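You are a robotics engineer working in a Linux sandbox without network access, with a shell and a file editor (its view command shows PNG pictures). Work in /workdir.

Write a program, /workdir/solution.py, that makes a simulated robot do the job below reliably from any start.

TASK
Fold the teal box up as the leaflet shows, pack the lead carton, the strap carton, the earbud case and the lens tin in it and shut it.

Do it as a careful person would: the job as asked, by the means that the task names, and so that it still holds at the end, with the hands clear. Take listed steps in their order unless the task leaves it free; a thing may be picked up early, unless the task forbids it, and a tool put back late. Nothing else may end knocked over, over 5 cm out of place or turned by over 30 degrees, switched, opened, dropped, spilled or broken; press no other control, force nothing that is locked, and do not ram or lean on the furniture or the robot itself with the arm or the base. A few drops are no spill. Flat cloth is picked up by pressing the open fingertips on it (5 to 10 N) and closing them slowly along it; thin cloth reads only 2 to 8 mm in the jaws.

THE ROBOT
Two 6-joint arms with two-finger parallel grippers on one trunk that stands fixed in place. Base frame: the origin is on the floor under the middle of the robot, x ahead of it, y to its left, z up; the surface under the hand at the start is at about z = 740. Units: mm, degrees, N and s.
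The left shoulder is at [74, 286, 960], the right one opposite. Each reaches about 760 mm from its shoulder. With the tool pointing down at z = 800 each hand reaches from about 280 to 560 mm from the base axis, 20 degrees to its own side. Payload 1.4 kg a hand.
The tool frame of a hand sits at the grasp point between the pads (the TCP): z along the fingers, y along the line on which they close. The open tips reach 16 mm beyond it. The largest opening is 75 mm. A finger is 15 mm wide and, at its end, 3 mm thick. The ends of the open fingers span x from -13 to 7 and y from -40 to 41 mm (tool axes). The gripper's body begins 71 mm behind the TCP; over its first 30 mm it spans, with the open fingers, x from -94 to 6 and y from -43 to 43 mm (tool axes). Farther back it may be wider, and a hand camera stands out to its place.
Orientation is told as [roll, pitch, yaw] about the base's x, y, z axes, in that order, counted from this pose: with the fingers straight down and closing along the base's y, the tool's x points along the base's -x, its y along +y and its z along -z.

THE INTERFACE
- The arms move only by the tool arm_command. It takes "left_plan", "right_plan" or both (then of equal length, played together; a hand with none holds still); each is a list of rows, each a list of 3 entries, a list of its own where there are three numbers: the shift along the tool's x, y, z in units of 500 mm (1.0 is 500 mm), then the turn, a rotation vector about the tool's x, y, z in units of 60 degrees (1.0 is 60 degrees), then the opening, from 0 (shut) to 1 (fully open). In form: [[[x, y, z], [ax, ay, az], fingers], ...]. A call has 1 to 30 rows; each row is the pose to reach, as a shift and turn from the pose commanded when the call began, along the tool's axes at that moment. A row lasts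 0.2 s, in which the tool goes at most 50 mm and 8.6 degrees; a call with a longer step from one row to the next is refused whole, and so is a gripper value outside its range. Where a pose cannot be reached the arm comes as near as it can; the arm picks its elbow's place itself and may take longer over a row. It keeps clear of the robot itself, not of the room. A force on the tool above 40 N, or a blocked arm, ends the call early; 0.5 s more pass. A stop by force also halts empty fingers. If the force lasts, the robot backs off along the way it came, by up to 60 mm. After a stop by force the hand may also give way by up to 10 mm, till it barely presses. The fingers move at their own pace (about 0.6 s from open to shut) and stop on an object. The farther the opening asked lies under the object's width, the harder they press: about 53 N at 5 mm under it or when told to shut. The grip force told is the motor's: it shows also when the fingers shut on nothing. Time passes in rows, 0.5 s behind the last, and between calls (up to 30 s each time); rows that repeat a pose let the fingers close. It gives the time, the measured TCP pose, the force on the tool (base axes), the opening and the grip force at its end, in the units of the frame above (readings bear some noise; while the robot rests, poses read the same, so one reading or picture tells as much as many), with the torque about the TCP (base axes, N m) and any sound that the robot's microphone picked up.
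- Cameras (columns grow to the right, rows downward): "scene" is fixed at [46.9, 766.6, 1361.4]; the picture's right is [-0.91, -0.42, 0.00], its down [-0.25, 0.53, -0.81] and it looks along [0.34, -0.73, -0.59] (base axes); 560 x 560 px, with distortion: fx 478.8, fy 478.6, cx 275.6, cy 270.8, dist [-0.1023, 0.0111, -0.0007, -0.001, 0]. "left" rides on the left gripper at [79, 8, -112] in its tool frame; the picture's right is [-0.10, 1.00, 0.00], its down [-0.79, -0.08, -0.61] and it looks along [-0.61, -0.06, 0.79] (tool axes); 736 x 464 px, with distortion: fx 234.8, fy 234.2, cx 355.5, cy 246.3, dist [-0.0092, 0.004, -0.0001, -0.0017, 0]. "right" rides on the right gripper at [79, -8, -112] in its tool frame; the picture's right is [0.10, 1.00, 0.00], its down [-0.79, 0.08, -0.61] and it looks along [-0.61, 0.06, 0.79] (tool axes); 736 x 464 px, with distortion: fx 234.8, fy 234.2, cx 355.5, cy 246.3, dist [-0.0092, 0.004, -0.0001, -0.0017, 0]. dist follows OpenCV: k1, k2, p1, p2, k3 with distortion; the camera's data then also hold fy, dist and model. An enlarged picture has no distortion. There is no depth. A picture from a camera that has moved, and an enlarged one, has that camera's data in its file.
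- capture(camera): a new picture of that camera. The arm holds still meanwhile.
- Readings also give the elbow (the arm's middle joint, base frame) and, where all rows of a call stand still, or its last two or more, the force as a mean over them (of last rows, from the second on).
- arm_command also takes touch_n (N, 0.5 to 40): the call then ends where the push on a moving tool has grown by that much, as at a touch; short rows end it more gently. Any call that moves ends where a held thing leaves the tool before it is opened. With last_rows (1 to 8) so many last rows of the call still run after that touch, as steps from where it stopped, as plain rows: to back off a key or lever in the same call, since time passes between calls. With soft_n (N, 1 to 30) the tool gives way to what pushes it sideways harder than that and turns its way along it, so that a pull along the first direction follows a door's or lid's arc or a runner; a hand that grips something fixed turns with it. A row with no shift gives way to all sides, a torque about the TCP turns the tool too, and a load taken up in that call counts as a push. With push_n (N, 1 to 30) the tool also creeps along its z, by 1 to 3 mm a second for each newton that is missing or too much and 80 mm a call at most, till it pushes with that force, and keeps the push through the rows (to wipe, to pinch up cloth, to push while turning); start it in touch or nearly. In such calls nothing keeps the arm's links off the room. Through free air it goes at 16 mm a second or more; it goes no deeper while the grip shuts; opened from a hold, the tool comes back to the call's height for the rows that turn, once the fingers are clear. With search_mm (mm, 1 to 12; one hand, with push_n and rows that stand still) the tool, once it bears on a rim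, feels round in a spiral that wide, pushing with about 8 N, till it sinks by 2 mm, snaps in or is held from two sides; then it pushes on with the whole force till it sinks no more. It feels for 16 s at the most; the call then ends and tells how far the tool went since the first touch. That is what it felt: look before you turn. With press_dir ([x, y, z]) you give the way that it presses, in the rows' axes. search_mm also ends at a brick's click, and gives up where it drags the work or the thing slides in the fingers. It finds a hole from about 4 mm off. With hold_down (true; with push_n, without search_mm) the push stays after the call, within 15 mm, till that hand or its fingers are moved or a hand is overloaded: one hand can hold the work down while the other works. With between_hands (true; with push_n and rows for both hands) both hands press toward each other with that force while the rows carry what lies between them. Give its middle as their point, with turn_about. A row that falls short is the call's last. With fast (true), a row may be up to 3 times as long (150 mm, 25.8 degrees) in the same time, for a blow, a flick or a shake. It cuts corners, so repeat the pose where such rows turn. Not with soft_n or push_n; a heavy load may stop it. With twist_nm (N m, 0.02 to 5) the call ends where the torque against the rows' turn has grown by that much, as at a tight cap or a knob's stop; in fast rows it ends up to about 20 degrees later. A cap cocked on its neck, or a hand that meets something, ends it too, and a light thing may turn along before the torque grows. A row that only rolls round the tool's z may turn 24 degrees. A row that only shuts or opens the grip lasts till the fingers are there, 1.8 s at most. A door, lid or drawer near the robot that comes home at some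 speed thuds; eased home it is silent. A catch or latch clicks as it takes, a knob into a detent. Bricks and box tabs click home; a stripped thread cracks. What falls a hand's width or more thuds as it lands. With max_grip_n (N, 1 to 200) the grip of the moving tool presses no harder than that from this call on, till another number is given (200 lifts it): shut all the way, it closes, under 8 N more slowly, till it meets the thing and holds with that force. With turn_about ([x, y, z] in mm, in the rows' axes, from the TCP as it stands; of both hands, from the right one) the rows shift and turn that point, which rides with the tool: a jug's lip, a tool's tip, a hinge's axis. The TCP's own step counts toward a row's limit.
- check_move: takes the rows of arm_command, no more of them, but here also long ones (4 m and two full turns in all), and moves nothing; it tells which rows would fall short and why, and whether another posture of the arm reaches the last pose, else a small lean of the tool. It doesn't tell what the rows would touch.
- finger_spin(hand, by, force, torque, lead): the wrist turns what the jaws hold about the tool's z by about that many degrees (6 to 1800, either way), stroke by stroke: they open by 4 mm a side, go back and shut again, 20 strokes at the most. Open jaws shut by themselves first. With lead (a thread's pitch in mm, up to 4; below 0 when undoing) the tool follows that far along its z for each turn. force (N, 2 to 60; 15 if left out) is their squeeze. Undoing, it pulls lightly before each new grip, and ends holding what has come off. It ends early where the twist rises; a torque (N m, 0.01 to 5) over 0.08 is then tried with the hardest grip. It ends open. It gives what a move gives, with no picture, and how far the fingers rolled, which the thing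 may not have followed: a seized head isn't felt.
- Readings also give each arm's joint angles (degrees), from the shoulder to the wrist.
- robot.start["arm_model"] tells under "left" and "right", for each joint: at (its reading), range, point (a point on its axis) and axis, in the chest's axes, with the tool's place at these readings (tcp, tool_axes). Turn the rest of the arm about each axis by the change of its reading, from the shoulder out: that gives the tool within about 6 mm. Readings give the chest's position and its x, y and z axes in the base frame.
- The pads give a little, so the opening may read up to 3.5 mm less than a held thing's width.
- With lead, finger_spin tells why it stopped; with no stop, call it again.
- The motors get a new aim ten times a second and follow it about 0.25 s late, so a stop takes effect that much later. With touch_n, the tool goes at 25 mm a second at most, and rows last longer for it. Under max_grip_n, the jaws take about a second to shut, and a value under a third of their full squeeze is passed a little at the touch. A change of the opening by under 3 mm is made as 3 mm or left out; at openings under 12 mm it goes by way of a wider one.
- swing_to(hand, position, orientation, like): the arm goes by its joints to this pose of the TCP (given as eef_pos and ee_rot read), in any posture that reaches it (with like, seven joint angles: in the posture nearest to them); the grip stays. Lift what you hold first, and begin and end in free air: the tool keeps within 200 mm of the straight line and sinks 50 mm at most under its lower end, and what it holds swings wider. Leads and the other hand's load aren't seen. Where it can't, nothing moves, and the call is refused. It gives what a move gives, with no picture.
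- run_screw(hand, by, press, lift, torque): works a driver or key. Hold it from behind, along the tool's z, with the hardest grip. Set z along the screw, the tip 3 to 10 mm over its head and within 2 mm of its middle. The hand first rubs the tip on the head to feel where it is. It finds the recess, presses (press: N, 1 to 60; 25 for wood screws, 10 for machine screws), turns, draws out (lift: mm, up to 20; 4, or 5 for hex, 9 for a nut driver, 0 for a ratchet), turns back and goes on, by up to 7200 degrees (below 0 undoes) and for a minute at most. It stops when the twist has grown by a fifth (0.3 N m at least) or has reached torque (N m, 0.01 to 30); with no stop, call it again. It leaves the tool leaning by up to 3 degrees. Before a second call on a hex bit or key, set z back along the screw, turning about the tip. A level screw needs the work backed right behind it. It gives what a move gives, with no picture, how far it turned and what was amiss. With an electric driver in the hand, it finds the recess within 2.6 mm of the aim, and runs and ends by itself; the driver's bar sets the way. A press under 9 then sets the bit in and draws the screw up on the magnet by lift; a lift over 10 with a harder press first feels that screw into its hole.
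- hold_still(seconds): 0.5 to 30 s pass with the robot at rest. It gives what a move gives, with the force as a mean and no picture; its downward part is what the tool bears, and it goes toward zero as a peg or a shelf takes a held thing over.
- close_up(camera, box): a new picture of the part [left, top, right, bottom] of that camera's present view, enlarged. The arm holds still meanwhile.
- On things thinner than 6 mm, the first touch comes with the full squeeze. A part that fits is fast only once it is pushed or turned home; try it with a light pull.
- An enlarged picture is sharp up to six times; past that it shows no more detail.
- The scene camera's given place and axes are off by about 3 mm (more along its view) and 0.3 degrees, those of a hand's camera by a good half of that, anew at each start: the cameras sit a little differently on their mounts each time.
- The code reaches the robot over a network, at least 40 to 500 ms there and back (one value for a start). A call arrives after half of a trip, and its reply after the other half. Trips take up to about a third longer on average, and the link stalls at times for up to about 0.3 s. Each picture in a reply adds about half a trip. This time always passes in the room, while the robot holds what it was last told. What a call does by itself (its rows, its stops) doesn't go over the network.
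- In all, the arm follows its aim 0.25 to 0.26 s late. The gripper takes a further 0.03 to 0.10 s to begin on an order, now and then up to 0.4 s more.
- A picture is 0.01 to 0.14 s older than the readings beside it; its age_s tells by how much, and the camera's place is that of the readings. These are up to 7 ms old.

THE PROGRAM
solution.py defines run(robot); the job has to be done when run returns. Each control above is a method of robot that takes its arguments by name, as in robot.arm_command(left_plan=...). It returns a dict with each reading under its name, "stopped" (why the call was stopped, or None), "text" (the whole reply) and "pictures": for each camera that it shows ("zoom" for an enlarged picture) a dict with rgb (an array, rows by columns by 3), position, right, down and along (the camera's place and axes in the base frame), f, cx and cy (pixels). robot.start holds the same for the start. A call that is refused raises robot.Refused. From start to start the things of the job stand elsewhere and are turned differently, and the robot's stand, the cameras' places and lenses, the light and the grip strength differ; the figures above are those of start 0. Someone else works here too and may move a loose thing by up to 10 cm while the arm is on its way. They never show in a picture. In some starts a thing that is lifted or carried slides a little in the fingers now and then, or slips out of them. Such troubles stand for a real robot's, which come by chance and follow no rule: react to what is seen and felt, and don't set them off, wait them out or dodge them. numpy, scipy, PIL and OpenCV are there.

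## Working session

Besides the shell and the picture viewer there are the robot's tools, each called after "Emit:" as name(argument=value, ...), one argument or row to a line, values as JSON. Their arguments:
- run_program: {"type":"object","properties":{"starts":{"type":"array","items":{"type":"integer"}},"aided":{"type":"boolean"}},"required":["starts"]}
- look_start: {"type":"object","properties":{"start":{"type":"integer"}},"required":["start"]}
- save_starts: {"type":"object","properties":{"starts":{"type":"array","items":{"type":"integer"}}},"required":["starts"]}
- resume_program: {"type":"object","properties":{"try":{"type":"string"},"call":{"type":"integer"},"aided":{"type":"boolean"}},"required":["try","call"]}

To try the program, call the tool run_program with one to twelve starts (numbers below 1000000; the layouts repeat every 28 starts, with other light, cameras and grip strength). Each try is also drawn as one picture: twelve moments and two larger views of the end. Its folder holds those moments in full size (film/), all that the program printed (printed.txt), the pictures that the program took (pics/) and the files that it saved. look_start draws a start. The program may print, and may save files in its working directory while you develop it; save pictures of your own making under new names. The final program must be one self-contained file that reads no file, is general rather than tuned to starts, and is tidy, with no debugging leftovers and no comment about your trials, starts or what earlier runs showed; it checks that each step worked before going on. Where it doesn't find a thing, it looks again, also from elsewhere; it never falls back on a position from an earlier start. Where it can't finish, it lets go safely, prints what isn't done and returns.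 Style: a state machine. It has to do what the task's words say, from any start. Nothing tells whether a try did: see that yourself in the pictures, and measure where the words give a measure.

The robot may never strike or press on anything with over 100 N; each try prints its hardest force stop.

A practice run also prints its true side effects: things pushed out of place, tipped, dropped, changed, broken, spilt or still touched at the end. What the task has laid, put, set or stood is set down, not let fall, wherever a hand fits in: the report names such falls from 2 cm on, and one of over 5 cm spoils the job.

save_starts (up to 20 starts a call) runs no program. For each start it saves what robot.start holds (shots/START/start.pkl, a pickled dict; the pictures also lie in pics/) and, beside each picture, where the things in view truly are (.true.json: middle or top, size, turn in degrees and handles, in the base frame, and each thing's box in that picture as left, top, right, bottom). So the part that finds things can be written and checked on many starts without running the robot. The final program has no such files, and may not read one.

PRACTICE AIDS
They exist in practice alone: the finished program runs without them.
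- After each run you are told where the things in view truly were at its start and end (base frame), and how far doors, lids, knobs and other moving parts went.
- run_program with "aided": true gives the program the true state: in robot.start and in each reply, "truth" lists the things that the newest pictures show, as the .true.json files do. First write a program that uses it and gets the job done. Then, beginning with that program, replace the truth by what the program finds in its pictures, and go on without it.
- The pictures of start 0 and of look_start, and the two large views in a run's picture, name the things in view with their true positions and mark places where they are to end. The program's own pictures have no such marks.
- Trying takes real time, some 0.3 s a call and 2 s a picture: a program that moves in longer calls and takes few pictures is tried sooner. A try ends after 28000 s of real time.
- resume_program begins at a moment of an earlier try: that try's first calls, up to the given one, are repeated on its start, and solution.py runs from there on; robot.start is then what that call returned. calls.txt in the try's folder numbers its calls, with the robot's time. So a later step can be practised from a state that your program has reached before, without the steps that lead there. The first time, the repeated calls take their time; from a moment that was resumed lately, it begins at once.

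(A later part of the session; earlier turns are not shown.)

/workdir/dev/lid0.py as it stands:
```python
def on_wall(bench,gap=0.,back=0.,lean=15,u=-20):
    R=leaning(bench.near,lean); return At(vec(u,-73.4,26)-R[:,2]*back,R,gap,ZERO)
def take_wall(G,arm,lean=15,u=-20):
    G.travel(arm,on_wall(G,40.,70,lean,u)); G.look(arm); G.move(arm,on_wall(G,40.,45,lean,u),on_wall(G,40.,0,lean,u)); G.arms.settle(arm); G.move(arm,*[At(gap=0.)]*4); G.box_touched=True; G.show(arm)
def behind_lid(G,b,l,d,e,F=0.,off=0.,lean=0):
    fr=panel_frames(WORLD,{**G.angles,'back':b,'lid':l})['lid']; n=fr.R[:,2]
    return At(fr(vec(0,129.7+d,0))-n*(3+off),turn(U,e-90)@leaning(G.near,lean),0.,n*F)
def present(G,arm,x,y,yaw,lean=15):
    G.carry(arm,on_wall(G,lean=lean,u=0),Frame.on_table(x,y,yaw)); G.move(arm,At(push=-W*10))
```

View /workdir/tmp/a.png

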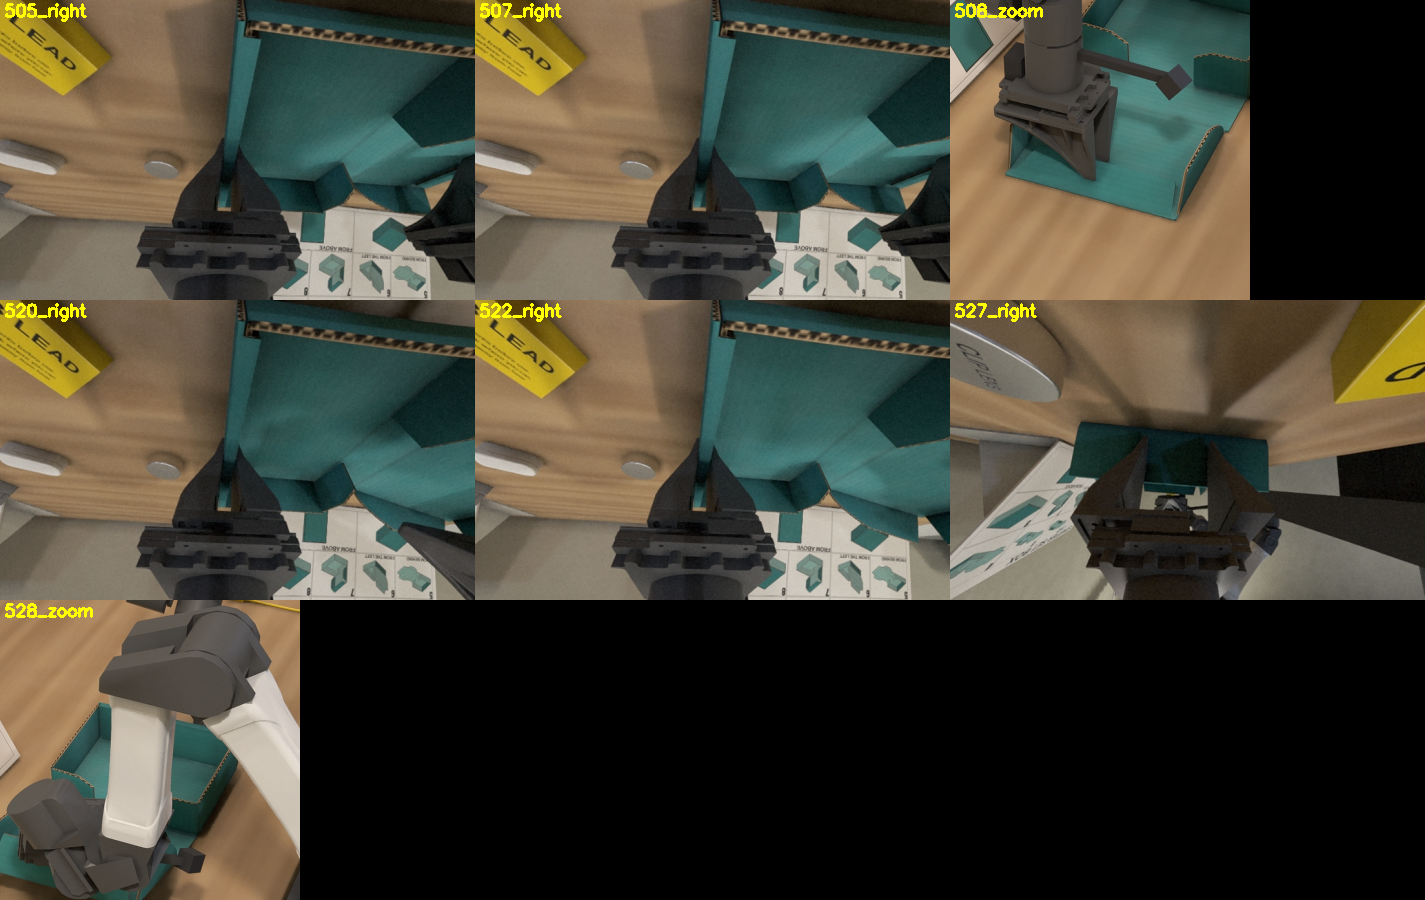

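```bash
cd /workdir && wc -l src/*.py dev/harness.py dev/lid0.py dev/e41.py && cat src/a_geom.py src/b_arms.py
```

```text
   99 src/a_geom.py
  248 src/b_arms.py
  264 src/c_sight.py
  155 src/d_bench.py
  214 src/e_folds.py
   88 dev/harness.py
    9 dev/lid0.py
   35 dev/e41.py
 1112 total
from collections import namedtuple
from itertools import product

import cv2
import numpy as np
from scipy.ndimage import map_coordinates
from scipy.spatial.transform import Rotation

TABLE_Z = 740.0
U, V, W = np.eye(3)
ZERO = np.zeros(3)
TOOL_DOWN = np.diag([-1.0, 1.0, -1.0])
HANDS = ("left", "right")


class Trouble(Exception):
    """A step cannot be done or did not work."""


# ---------------------------------------------------------------- geometry

def vec(*values):
    return np.array(values, float)


def unit(a):
    return a / np.linalg.norm(a)


def sin(deg):
    return np.sin(np.radians(deg))


def cos(deg):
    return np.cos(np.radians(deg))


def wrap(deg, period=360.0):
    return (deg + period / 2) % period - period / 2


def from_rotvec(deg):
    return cv2.Rodrigues(np.radians(np.asarray(deg, float)))[0]


def to_rotvec(R):
    return np.degrees(Rotation.from_matrix(R).as_rotvec())


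def turn(axis, deg):
    return from_rotvec(unit(np.asarray(axis, float)) * deg)


def heading(direction):
    return np.degrees(np.arctan2(direction[1], direction[0]))


def tool(yaw, pitch=0.0, roll=0.0):
    """Tool axes for the angles in which the robot reads its orientation."""
    return turn(W, yaw) @ turn(V, pitch) @ turn(U, roll) @ TOOL_DOWN


class Frame:
    """A rigid placement: local coordinates to outer ones."""

    def __init__(self, R=np.eye(3), t=ZERO):
        self.R, self.t = np.array(R, float), np.array(t, float)

    def __call__(self, points):
        return np.asarray(points, float) @ self.R.T + self.t

    def __matmul__(self, other):
        return Frame(self.R @ other.R, self(other.t))

    def inverse(self):
        return Frame(self.R.T, -self.R.T @ self.t)

    @staticmethod
    def about(point, R):
        return Frame(R, point - R @ point)

    @staticmethod
    def on_table(x, y, yaw):
        return Frame(turn(W, yaw), (x, y, TABLE_Z))

    @property
    def yaw(self):
        return heading(self.R[:, 0])


def apart(a, b):
    """Distance and angle between two frames."""
    return np.linalg.norm(b.t - a.t), np.linalg.norm(to_rotvec(b.R @ a.R.T))


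def between(a, b, share):
    return Frame(from_rotvec(share * to_rotvec(b.R @ a.R.T)) @ a.R, a.t + share * (b.t - a.t))


# -------------------------------------------------------------------- arms

JOINTS = [0, 1, 3, 4, 5, 6]                       # the readings that belong to moving joints
JOINT_PLAY = vec(0.27, 1.05, 0.8, 0.78, 0.78, 0.75)  # degrees by which friction holds a joint back
JOINT_SAG = vec(0.0, 0.1, 0.17, 0.05, 0.1, 0.0)
JOINT_STIFFNESS = vec(80, 80, 80, 11, 11, 11)     # N m / rad
STRAIGHT_ELBOW = 30.0
SPARE = vec(5, 5, 26, 6, 6, 6)                    # joint travel that a plan leaves unused
MOST_BEND = vec(105, 23)                          # mm and degrees by which a command may lead the tool
HULL = vec((0, 0, 0), (79, 0, -112), (-60, 0, -90), (0, 0, -185))   # TCP, camera, gripper, wrist
STAND = vec(205, 180, 230, 200)                   # how near in x these may come to the robot's stand
TIP = 16.0                                        # fingertips beyond the TCP
OPEN = 75.0

# A way point: the middle between the fingertips, the tool axes, the opening, the force that the
# hand is to exert and its point of attack seen from that middle. None keeps the last value.
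At = namedtuple("At", "tip R gap push lever", defaults=(None, None, None, None, ZERO))


class Chain:
    """Kinematics of one arm, from the model that the robot tells."""

    def __init__(self, model, chest):
        self.zero = np.array(model["at"])[JOINTS]
        self.low, self.high = np.array(model["range"], float)[JOINTS].T
        self.low[2] = STRAIGHT_ELBOW
        self.points = chest(np.array(model["point"])[JOINTS])
        self.axes = np.array([unit(chest.R @ a) for a in np.array(model["axis"])[JOINTS]])
        axes = Rotation.from_matrix(np.array(model["tool_axes"]).T).as_matrix()
        self.tcp = chest @ Frame(axes, model["tcp"])

    def forward(self, q):
        """The TCP's frame, and each joint's point and axis."""
        R, t, points, axes = np.eye(3), ZERO, [], []
        for point, axis, angle in zip(self.points, self.axes, q - self.zero):
            points.append(R @ point + t)
            axes.append(R @ axis)
            Q = from_rotvec(axis * angle)
            R, t = R @ Q, t + R @ (point - Q @ point)
        return Frame(R, t) @ self.tcp, np.array(points), np.array(axes)

    def inverse(self, goal, q, margin=1.0):
        """Joint angles near q for a TCP frame, and how far they miss it."""
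        for _ in range(30):
            tcp, points, axes = self.forward(q)
            miss = np.r_[goal.t - tcp.t, np.radians(to_rotvec(goal.R @ tcp.R.T)) * 200]
            if np.linalg.norm(miss) < 0.1:
                break
            J = np.vstack([np.cross(axes, tcp.t - points).T, axes.T * 200])
            step = np.degrees(np.linalg.solve(J.T @ J + 25 * np.eye(6), J.T @ miss))
            q = np.clip(q + step * min(1, 20 / np.abs(step).max()), self.low + margin, self.high - np.minimum(margin, 6))
        return q, np.linalg.norm(miss)

    def solve(self, goal, margin=1.0):
        """Like inverse, from the usual elbow-up posture."""
        shoulder = self.points[0]
        bearing = heading(goal.t - shoulder)
        roll = wrap(heading(goal.R[:, 1]) - 90 - bearing)
        mirror = np.sign(shoulder[1])
        return self.inverse(goal, vec(-mirror * bearing, 40, 95, 35, 90, np.clip(mirror * roll, -110, 110)), margin)


class Arm:
    """One arm: what it is meant to do, what it was told, and what it reads."""

    def __init__(self, name, reading):
        self.name = name
        chest = Frame(np.array(reading["chest axes"]).T, reading["chest position"])
        self.chain = Chain(reading["arm_model"][name], chest)
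        self.error = Frame()        # base frame to this arm's own idea of it
        self.gap = OPEN
        self.read(reading)
        self.start_over()

    def read(self, reading):
        roll, pitch, yaw = reading[self.name + "_ee_rot"]
        self.tcp = Frame(tool(yaw, pitch, roll), reading[self.name + "_eef_pos"])
        self.joints = np.array(reading[self.name + "_joint angles"])[JOINTS]
        self.force = np.array(reading[self.name + "_wrist_force"])
        self.opening = reading[self.name + "_finger_gap"]
        self.squeeze = reading[self.name + "_finger_force"]

    def start_over(self):
        self.told, self.aim = self.tcp, self.joints
        self.sense, self.trim, self.load = np.zeros(6), np.zeros(6), np.zeros(6)

    def tip_in(self, frame, tcp=None):
        """The frame of the fingertips' middle, as measured, in the given frame."""
        return (self.error @ frame).inverse() @ (tcp or self.tcp) @ Frame(t=W * TIP)

    def aim_in(self, frame):
        return self.tip_in(frame, self.chain.forward(self.aim)[0])

    def tcp_for(self, frame, tip, R):
        return self.error @ frame @ Frame(R, tip - TIP * R[:, 2])

    def row(self, q, load, gap):
        """The pose to tell so that the soft, sticky joints come to q and exert the load."""
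        self.sense = np.clip(self.sense + (q - self.aim) / 0.12, -1, 1)
        self.aim, self.load, self.gap = q, load, gap
        tcp, points, axes = self.chain.forward(q)
        torque = np.cross(axes, (tcp(W * TIP) - points) / 1000) @ load[:3] + axes @ load[3:]
        bend = np.degrees(torque / JOINT_STIFFNESS)
        bend /= max(1.0, *(apart(tcp, self.chain.forward(q + bend)[0]) / MOST_BEND))
        told = q + JOINT_PLAY * self.sense - JOINT_SAG + self.trim + bend
        return self.chain.forward(np.clip(told, self.chain.low + 0.5, self.chain.high - 0.5))[0], gap

    def stations(self, frame, way):
        """Fingertip frame, load and opening: now and at each way point."""
        result = [(self.aim_in(frame), self.load, self.gap)]
        for at in way:
            now, load, gap = result[-1]
            if at.push is not None:
                load = np.r_[frame.R @ at.push, frame.R @ np.cross(at.lever, at.push) / 1000]
            result.append((Frame(now.R if at.R is None else at.R, now.t if at.tip is None else at.tip),
                           load, gap if at.gap is None else at.gap))
        return result

    def along(self, frame, stations, counts):
        """Joint angles, loads and openings for straight lines between the stations."""
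        q, steps = self.aim, []
        for (now, load, gap), (goal, new_load, new_gap), count in zip(stations, stations[1:], counts):
            for s in np.arange(1, count + 1) / count:
                tip = between(now, goal, s)
                q, miss = self.chain.inverse(self.tcp_for(frame, tip.t, tip.R), q)
                if miss > 6:
                    raise Trouble(f"the {self.name} hand cannot reach {frame(tip.t).round()}")
                steps.append((q, load + s * (new_load - load), gap + s * (new_gap - gap) if new_gap else 0.0))
        return steps

    def reaches(self, frame, way):
        """Whether all way points are in reach, clear of the stand and with some joint travel to spare."""
        goals = [self.tcp_for(frame, at.tip, at.R) for at in way]
        return all(self.clear(goal) for goal in goals) and all(self.chain.solve(goal, SPARE)[1] < 1 for goal in goals)

    @staticmethod
    def clear(tcp):
        x, _, z = tcp(HULL).T
        return (x + 0.4 * np.maximum(812 - z, 0) > STAND).all()

    def across(self, frame, at):
        """The same for a swing by the joints, through free air."""
        goal = self.tcp_for(frame, at.tip, at.R)
        q, miss = self.chain.solve(goal)
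        if miss > 6:
            raise Trouble(f"the {self.name} hand cannot reach {goal.t.round()}")
        count = int(np.ceil(max(np.abs(q - self.aim) / vec(4, 4, 4, 6, 6, 7)) + 1e-6))
        gap = self.gap if at.gap is None else at.gap
        return [(self.aim + s * (q - self.aim), np.zeros(6), gap) for s in np.arange(1, count + 1) / count]


class Arms:
    """Sends the motions of both arms and takes their pictures."""

    def __init__(self, robot):
        self.robot = robot
        self.left, self.right = (Arm(name, robot.start) for name in HANDS)

    def call(self, control, **arguments):
        reply = getattr(self.robot, control)(**arguments)
        if "left_eef_pos" in reply:
            self.left.read(reply)
            self.right.read(reply)
        return reply

    def move(self, frame, ways, speed=20.0, spin=6.0, **options):
        """Lead the arms of the dict through their way points, in step; speeds are per row."""
        stations = {arm: arm.stations(frame, way) for arm, way in ways.items()}
        counts = np.ones(max(map(len, ways.values())), int)
        for own in stations.values():
            for k, ((now, load, _), (goal, new_load, _)) in enumerate(zip(own, own[1:])):
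                shift, swing = apart(now, goal)
                rows = max(shift / speed, swing / spin, np.linalg.norm((new_load - load)[:3]) / 5)
                counts[k] = max(counts[k], np.ceil(rows - 1e-3))
        self.play({arm: arm.along(frame, own, counts) for arm, own in stations.items()}, **options)

    def swing(self, frame, goals):
        self.play({arm: arm.across(frame, at) for arm, at in goals.items()})

    def settle(self, arm):
        """Take out what the joints' friction has left of a move."""
        miss = arm.aim - arm.joints
        off = np.abs(miss) > vec(0.12, 0.12, 0.15, 0.35, 0.35, 0.6)
        if off.any():
            onward = off & (miss * arm.sense > 0.9 * np.abs(miss))
            arm.trim = np.where(onward, miss, 0.0)
            arm.sense = np.where(off, np.sign(miss), arm.sense)
            self.play({arm: [(arm.aim, arm.load, arm.gap)] * 2})
            arm.trim = np.zeros(6)

    def insist(self, arm, most):
        """Push on, by so many newtons at most, till the fingertips are where they are meant to be."""
        aim, points, axes = arm.chain.forward(arm.aim)
        levers = np.cross(axes, aim(W * TIP) - points)
        give = levers.T @ (levers / JOINT_STIFFNESS[:, None]) / 1000
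        more = np.linalg.solve(give, aim(W * TIP) - arm.tcp(W * TIP))
        more /= max(1.0, np.linalg.norm(more) / most)
        self.play({arm: [(arm.aim, arm.load + np.r_[more, ZERO], arm.gap)] * 2})

    def play(self, steps, **options):
        rows = self.short_rows({arm: [arm.row(*step) for step in own] for arm, own in self.eased(steps).items()})
        for first in range(0, len(rows), 30):
            part, plans = rows[first:first + 30], {}
            for arm in steps:
                back = arm.told.inverse()
                plans[arm.name + "_plan"] = [[(back(pose.t) / 500).tolist(), (to_rotvec(back.R @ pose.R) / 60).tolist(),
                                              float(np.clip(gap / OPEN, 0, 1))]
                                             for pose, gap in (row[arm] for row in part)]
                arm.told = part[-1][arm][0]
            reply = self.call("arm_command", **plans, **options)
            if reply["stopped"] or "out of reach" in reply["text"]:
                for arm in steps:
                    arm.start_over()
                why = [line for line in reply["text"].splitlines() if "out of reach" in line]
                raise Trouble(f"a move ended early: {reply['stopped'] or why[0]}")

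    @staticmethod
    def eased(steps):
        """The steps, divided where a stretched arm would move its joints fast under a load."""
        last, result = {arm: (arm.aim, arm.load) for arm in steps}, {arm: [] for arm in steps}
        for k in range(max(map(len, steps.values()))):
            goal = {arm: own[min(k, len(own) - 1)] for arm, own in steps.items()}
            count = 1 + int(max(np.abs(q - last[arm][0])[1:3].max() / np.interp(q[2], (60, 100), (1.0, 3.5))
                                * (np.linalg.norm(load[:3]) > 8) for arm, (q, load, _) in goal.items()))
            for arm, (q, load, gap) in goal.items():
                result[arm] += [(q + s * (last[arm][0] - q), load + s * (last[arm][1] - load), gap)
                                for s in np.arange(count)[::-1] / count]
                last[arm] = q, load
        return result

    @staticmethod
    def short_rows(poses):
        """Rows for all arms together, none longer than the robot takes them."""
        last, rows = {arm: arm.told for arm in poses}, []
        for k in range(max(map(len, poses.values()))):
            goal = {arm: own[min(k, len(own) - 1)] for arm, own in poses.items()}
            count = int(np.max([vec(*apart(last[arm], goal[arm][0])) / (48, 8.4) for arm in poses])) + 1
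            rows += [{arm: (between(last[arm], pose, s), gap) for arm, (pose, gap) in goal.items()}
                     for s in np.arange(1, count + 1) / count]
            last = {arm: pose for arm, (pose, _) in goal.items()}
        return rows

    def picture(self, camera, box=None):
        if box is None:
            return Picture(self.call("capture", camera=camera)["pictures"][camera])
        return Picture(self.call("close_up", camera=camera, box=[float(b) for b in box])["pictures"]["zoom"])
```

```bash
cd /workdir && cat src/c_sight.py
```

```text
# ----------------------------------------------------------------- pictures

class Picture:
    """A picture with its camera."""

    def __init__(self, data):
        self.rgb = data["rgb"]
        self.height, self.width = self.rgb.shape[:2]
        self.camera = Frame(np.array([data["right"], data["down"], data["along"]]).T, data["position"])
        self.focal = vec(data["f"], data.get("fy", data["f"]))
        self.centre = vec(data["cx"], data["cy"])
        self.dist = np.array(data.get("dist", np.zeros(5)), float)
        smooth = cv2.GaussianBlur(self.rgb.astype(np.float32), (0, 0), 0.6)
        self.teal = (smooth[..., 1:].mean(-1) - smooth[..., 0]) / (smooth.mean(-1) + 12)
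        grey = (np.abs(self.teal - 0.04) < 0.19) & (smooth.mean(-1) < 95)
        self.veil = cv2.morphologyEx(grey.astype(np.float32), cv2.MORPH_OPEN, np.ones((5, 5)))     # the grippers

    def project(self, points):
        local = (np.asarray(points, float) - self.camera.t) @ self.camera.R
        depth = np.maximum(local[..., 2], 1.0)
        x, y = local[..., 0] / depth, local[..., 1] / depth
        k1, k2, p1, p2, k3 = self.dist
        r2 = x * x + y * y
        k = 1 + k1 * r2 + k2 * r2 ** 2 + k3 * r2 ** 3
        bent = np.stack([x * k + 2 * p1 * x * y + p2 * (r2 + 2 * x * x),
                         y * k + p1 * (r2 + 2 * y * y) + 2 * p2 * x * y], -1)
        return np.where((r2 < 4)[..., None], bent * self.focal + self.centre, -1e4)

    def rays(self, pixels):
        K = np.array([[self.focal[0], 0, self.centre[0]], [0, self.focal[1], self.centre[1]], [0, 0, 1]])
        flat = cv2.undistortPoints(np.asarray(pixels, float).reshape(-1, 1, 2), K, self.dist)[:, 0]
        return np.c_[flat, np.ones(len(flat))] @ self.camera.R.T

    def holds(self, pixels, border=3):
        x, y = pixels[..., 0], pixels[..., 1]
        return (x > border) & (x < self.width - border) & (y > border) & (y < self.height - border)

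    @staticmethod
    def sample(image, pixels):
        return map_coordinates(image, [pixels[..., 1], pixels[..., 0]], order=1, mode="nearest")


# ------------------------------------------------------------------ the box
# Box frame: u across the blank, v towards the lid, w up from the table; origin under the
# middle of the bottom. Panels are given as they lie in the flat blank.

CARD = 2.7


class Panel:
    def __init__(self, parent, hinge, outward, outline, creases, holes=()):
        self.parent, self.outward = parent, outward
        self.hinge = vec(*hinge, CARD / 2)
        self.axis = np.cross(outward, W)
        self.outline = np.array(outline, float)
        self.length = ((self.outline - hinge) @ outward[:2]).max()
        rim = np.array(self.rim_of(self.outline, creases, 1)
                       + [point for hole in holes for point in self.rim_of(np.array(hole), (), -1)])
        self.rim, self.normals, self.on_crease = rim[:, :3], rim[:, 3:6], rim[:, 6] > 0
        self.corner = self.outline.min(0) - 2
        self.mask = np.zeros(((self.outline.max(0) - self.corner + 2) * 2).astype(int)[::-1], np.uint8)
        cv2.fillPoly(self.mask, [np.round((np.array(line) - self.corner) * 2).astype(np.int32)
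                                 for line in (outline, *holes)], 1)

    @staticmethod
    def rim_of(line, creases, side):
        ends = np.roll(line, -1, 0)
        side = side * np.sign((line[:, 0] * ends[:, 1] - line[:, 1] * ends[:, 0]).sum())
        rim = []
        for index, (a, b) in enumerate(zip(line, ends)):
            size = np.linalg.norm(b - a)
            along = (b - a) / size
            rim += [(*(a + along * s), CARD / 2, side * along[1], -side * along[0], 0, index in creases)
                    for s in np.arange(2.5, size - 2.5, 4.0)]
        return rim

    def covers(self, points):
        cell = np.round((points[..., :2] - self.corner) * 2).astype(int)
        return self.mask[np.clip(cell[..., 1], 0, self.mask.shape[0] - 1),
                         np.clip(cell[..., 0], 0, self.mask.shape[1] - 1)] > 0


def blank_panels():
    def both(half):
        return half + [(-u, v) for u, v in half[::-1]]

    slots = [[(s * 34.7, -73.5), (s * 71.3, -73.5), (s * 71.3, -69), (s * 34.7, -69)] for s in (-1, 1)]
    panels = {
        "bottom": Panel(None, (0, 0), V, both([(96.6, -76.7), (96.6, 76.6)]), (0, 1, 2, 3), slots),
        "front": Panel("bottom", (0, -76.7), -V, both([(97, -76.7), (97, -129.7)]), (1, 3)),
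        "top": Panel("front", (0, -129.7), -V, both([(93.2, -129.7), (93.2, -136.3)]), (1, 3)),
        "inner": Panel("top", (0, -136.3), -V, both([(93, -136.3), (90.3, -187.5), (70, -187.5), (68, -190.5),
                                                    (37, -190.5), (35.5, -187.5)]), (11,)),
        "back": Panel("bottom", (0, 76.6), V, both([(96, 76.6), (96, 129.7)]), (1, 3)),
        "lid": Panel("back", (0, 129.7), V, both([(92.3, 129.7), (92.3, 272.6)]), (0, 1, 2, 3)),
        "flap": Panel("lid", (0, 272.6), V, both([(86.5, 272.6), (75, 314.5)]), (3,)),
    }
    wing = [(92.3, 135), (98, 136.5), (108.5, 141), (118.5, 151), (127.5, 165), (136.3, 183), (136.3, 245.7),
            (92.3, 263)]
    ear = [(98.7, 73.3), (146.7, 73.3), (146.7, 114), (136.8, 132.6), (98.7, 132.6)]
    for s, side in ((-1, "left"), (1, "right")):
        panels[f"{side} side"] = Panel("bottom", (s * 96.6, 0), s * U, [
            (s * 96.6, -73.3), (s * 148.5, -73.3), (s * 148.5, 73.3), (s * 96.6, 73.3)], (0, 2, 3))
        panels[f"{side} wing"] = Panel("lid", (s * 92.3, 210), s * U, [(s * u, v) for u, v in wing], (7,))
        for e, end in ((-1, "front"), (1, "back")):
            panels[f"{side} {end} ear"] = Panel(f"{side} side", (s * 122, e * 73.3), e * V,
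                                                [(s * u, e * v) for u, v in ear], (0,))
    return panels


PANELS = blank_panels()
HINGES = [name for name in PANELS if name != "bottom"]
RIM_PANEL = np.concatenate([[k] * len(p.rim) for k, p in enumerate(PANELS.values())])
RIM_CREASE = np.concatenate([p.on_crease for p in PANELS.values()])


def panel_frames(pose, angles):
    """For each panel, where its points in the flat blank have got to."""
    frames = {"bottom": pose}
    for name in HINGES:
        panel = PANELS[name]
        frames[name] = frames[panel.parent] @ Frame.about(panel.hinge, turn(panel.axis, angles[name]))
    return frames


def card_in_the_way(frames, eye, points):
    """Per panel and point: where the ray from the eye meets the panel, 1 being the point itself."""
    hits = np.full((len(PANELS), len(points)), np.inf)
    for k, (name, panel) in enumerate(PANELS.items()):
        back = frames[name].inverse()
        start = back(eye)
        ray = back(points) - start
        share = (CARD / 2 - start[2]) / np.where(np.abs(ray[:, 2]) < 1e-6, 1e-6, ray[:, 2])
        met = (share > 0) & (share < 50)
        met[met] = panel.covers(start + share[met, None] * ray[met])
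        hits[k, met] = share[met]
    return hits


Rim = namedtuple("Rim", "points pixels across panel")


def visible_rim(picture, frames):
    """The points of the card's rim at which the picture should change from teal to something else."""
    eye = picture.camera.t
    points, normals, faces = [], [], []
    for name, panel in PANELS.items():
        frame = frames[name]
        face = frame.R[:, 2] * np.sign((eye - frame(panel.hinge)) @ frame.R[:, 2])
        points.append(frame(panel.rim) + face * CARD / 2)
        normals.append(panel.normals @ frame.R.T)
        faces.append(np.tile(face, (len(panel.rim), 1)))
    points, normals, faces = map(np.concatenate, (points, normals, faces))
    sight = eye - points
    distance = np.linalg.norm(sight, axis=1)
    sight /= distance[:, None]
    pixels = picture.project(points)
    tangent = picture.project(points + np.cross(faces, normals)) - pixels
    across = tangent[:, ::-1] * (1, -1) / (np.linalg.norm(tangent, axis=1)[:, None] + 1e-9)
    stretch = ((picture.project(points + normals) - pixels) * across).sum(1)
    across *= np.sign(stretch)[:, None]
    scale = picture.focal[0] / distance
    facing, cut = (faces * sight).sum(1), (normals * sight).sum(1)
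    beyond = points + normals * np.clip(1.6 / (np.abs(stretch) + 1e-6), 1.2, 12)[:, None] - faces * CARD / 2
    hits = card_in_the_way(frames, eye, np.r_[points - normals - faces * CARD / 2, beyond])
    hits[RIM_PANEL, np.arange(len(points))] = np.inf
    hidden, behind = hits.min(0).reshape(2, -1)
    shows_cut = ~RIM_CREASE & (cut * CARD * scale > 1.2) & (behind > 1.01)
    seen = picture.holds(pixels) & (hidden > 0.995)
    own = seen & (facing > np.where(RIM_CREASE, 0.01, 0.1)) & (np.isinf(behind) | shows_cut)
    other = seen & shows_cut & np.isfinite(behind) & (cut * CARD * scale > 2.5)
    far_side = points[other] - faces[other] * CARD
    return Rim(np.r_[points[own], far_side], np.r_[pixels[own], picture.project(far_side)],
               np.r_[across[own], -across[other]], np.r_[RIM_PANEL[own], RIM_PANEL[other]])


def find_edges(picture, rim, reach):
    """For each rim point, the offset in pixels to the nearest place where the teal ends, or nan."""
    offsets = np.arange(-reach - 3, reach + 4.01, 0.5)
    pixels = rim.pixels[:, None] + rim.across[:, None] * offsets[:, None]
    profile = picture.sample(picture.teal, pixels)
    drop = profile[:, 4:-8] - profile[:, 8:-4]
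    before, at, after = drop[:, :-2], drop[:, 1:-1], drop[:, 2:]
    veiled = picture.sample(picture.veil, pixels[:, 13:-1]) > 0.5
    edge = (at >= before) & (at > after) & (at > 0.15) & (profile[:, 3:-11] > 0.25) & ~veiled
    places = offsets[7:-7]
    nearest = np.where(edge, np.abs(places), np.inf).argmin(1)
    pick = np.arange(len(nearest)), nearest
    curve = np.minimum(before[pick] - 2 * at[pick] + after[pick], -1e-6)
    return np.where(edge[pick], places[nearest] + 0.25 * (before[pick] - after[pick]) / curve, np.nan)


def unveiled(picture, rim):
    """Which rim points are not behind the robot."""
    inside, outside = rim.pixels - 2 * rim.across, rim.pixels + 3 * rim.across
    return (np.abs(picture.sample(picture.teal, inside) - 0.07) > 0.2) & (picture.sample(picture.veil, outside) < 0.5)


def moved_by(name):
    """Which panels turn with a hinge."""
    def below(panel):
        return panel is not None and (panel == name or below(PANELS[panel].parent))
    return np.array([below(panel) for panel in PANELS])


MOVED_BY = {name: moved_by(name) for name in HINGES}
Fit = namedtuple("Fit", "pose angles matched share")


def fit_box(picture, pose, angles, loose=(), ignore=(), reaches=(24, 16, 10, 6, 4, 3, 2)):
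    """Fit the box's pose, and the loose hinges' angles, to the edges in a picture."""
    angles, first, total = dict(angles), dict(angles), np.zeros(6)
    ignored = np.any([MOVED_BY[name] for name in ignore] + [np.zeros(len(PANELS), bool)], 0)
    for reach in reaches:
        for _ in range(2):
            frames = panel_frames(pose, angles)
            rim = visible_rim(picture, frames)
            rim = Rim(*(part[~ignored[rim.panel]] for part in rim))
            offsets = find_edges(picture, rim, reach)
            found = ~np.isnan(offsets)
            if found.sum() < 12:
                return Fit(pose, angles, 0, 0.0)
            points, pixels, across, panel = (part[found] for part in rim)
            offsets, middle = offsets[found], points.mean(0)
            motions = [np.tile(axis, (len(points), 1)) for axis in np.eye(3)]
            motions += [np.cross(axis, points - middle) * np.radians(1) for axis in np.eye(3)]
            for name in loose:
                frame, own = frames[name], PANELS[name]
                motions.append(np.cross(frame.R @ own.axis, points - frame(own.hinge))
                               * np.radians(1) * MOVED_BY[name][panel, None])
            J = np.array([((picture.project(points + 0.1 * m) - pixels) * across).sum(1) * 10 for m in motions]).T
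            doubt = np.r_[25, 25, 6, 2, 2, 8, np.full(len(loose), 10.0)]
            prior = (reach / doubt) ** 2
            gone = np.r_[total, [angles[name] - first[name] for name in loose]]
            step = np.zeros(len(doubt))
            for _ in range(3):
                weight = 1 / (1 + ((offsets - J @ step) / (reach / 4)) ** 2)
                step = np.linalg.solve(J.T @ (J * weight[:, None]) + np.diag(prior),
                                       J.T @ (weight * offsets) - prior * gone)
            total += step[:6]
            pose = Frame(t=step[:3]) @ Frame.about(middle, from_rotvec(step[3:6])) @ pose
            for name, change in zip(loose, step[6:]):
                angles[name] += change
    matched = int((np.abs(offsets) < 1.2).sum())
    return Fit(pose, angles, matched, matched / max(matched, unveiled(picture, rim).sum(), 1))


def agreement(picture, pose, angles, reach=3):
    """Rim points that the picture confirms, less those that it refutes."""
    rim = visible_rim(picture, panel_frames(pose, angles))
    closeness = np.nan_to_num(1 - (find_edges(picture, rim, reach) / (reach + 1)) ** 2)
    return closeness.sum() - 0.5 * ((closeness == 0) & unveiled(picture, rim)).sum()


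def measure_box(picture, pose, angles, ranges):
    """Like fit_box, for hinges of which no more is known than a range of angles."""
    pose, angles = fit_box(picture, pose, angles, ignore=ranges).pose, dict(angles)
    for name, (low, high) in ranges.items():
        expected = angles[name]
        angles[name] = max(np.arange(low, high + 1, 2.0), key=lambda angle: agreement(
            picture, pose, {**angles, name: angle}) - 0.03 * abs(angle - expected))
    return fit_box(picture, pose, angles, list(ranges), reaches=(4, 3, 2))
```

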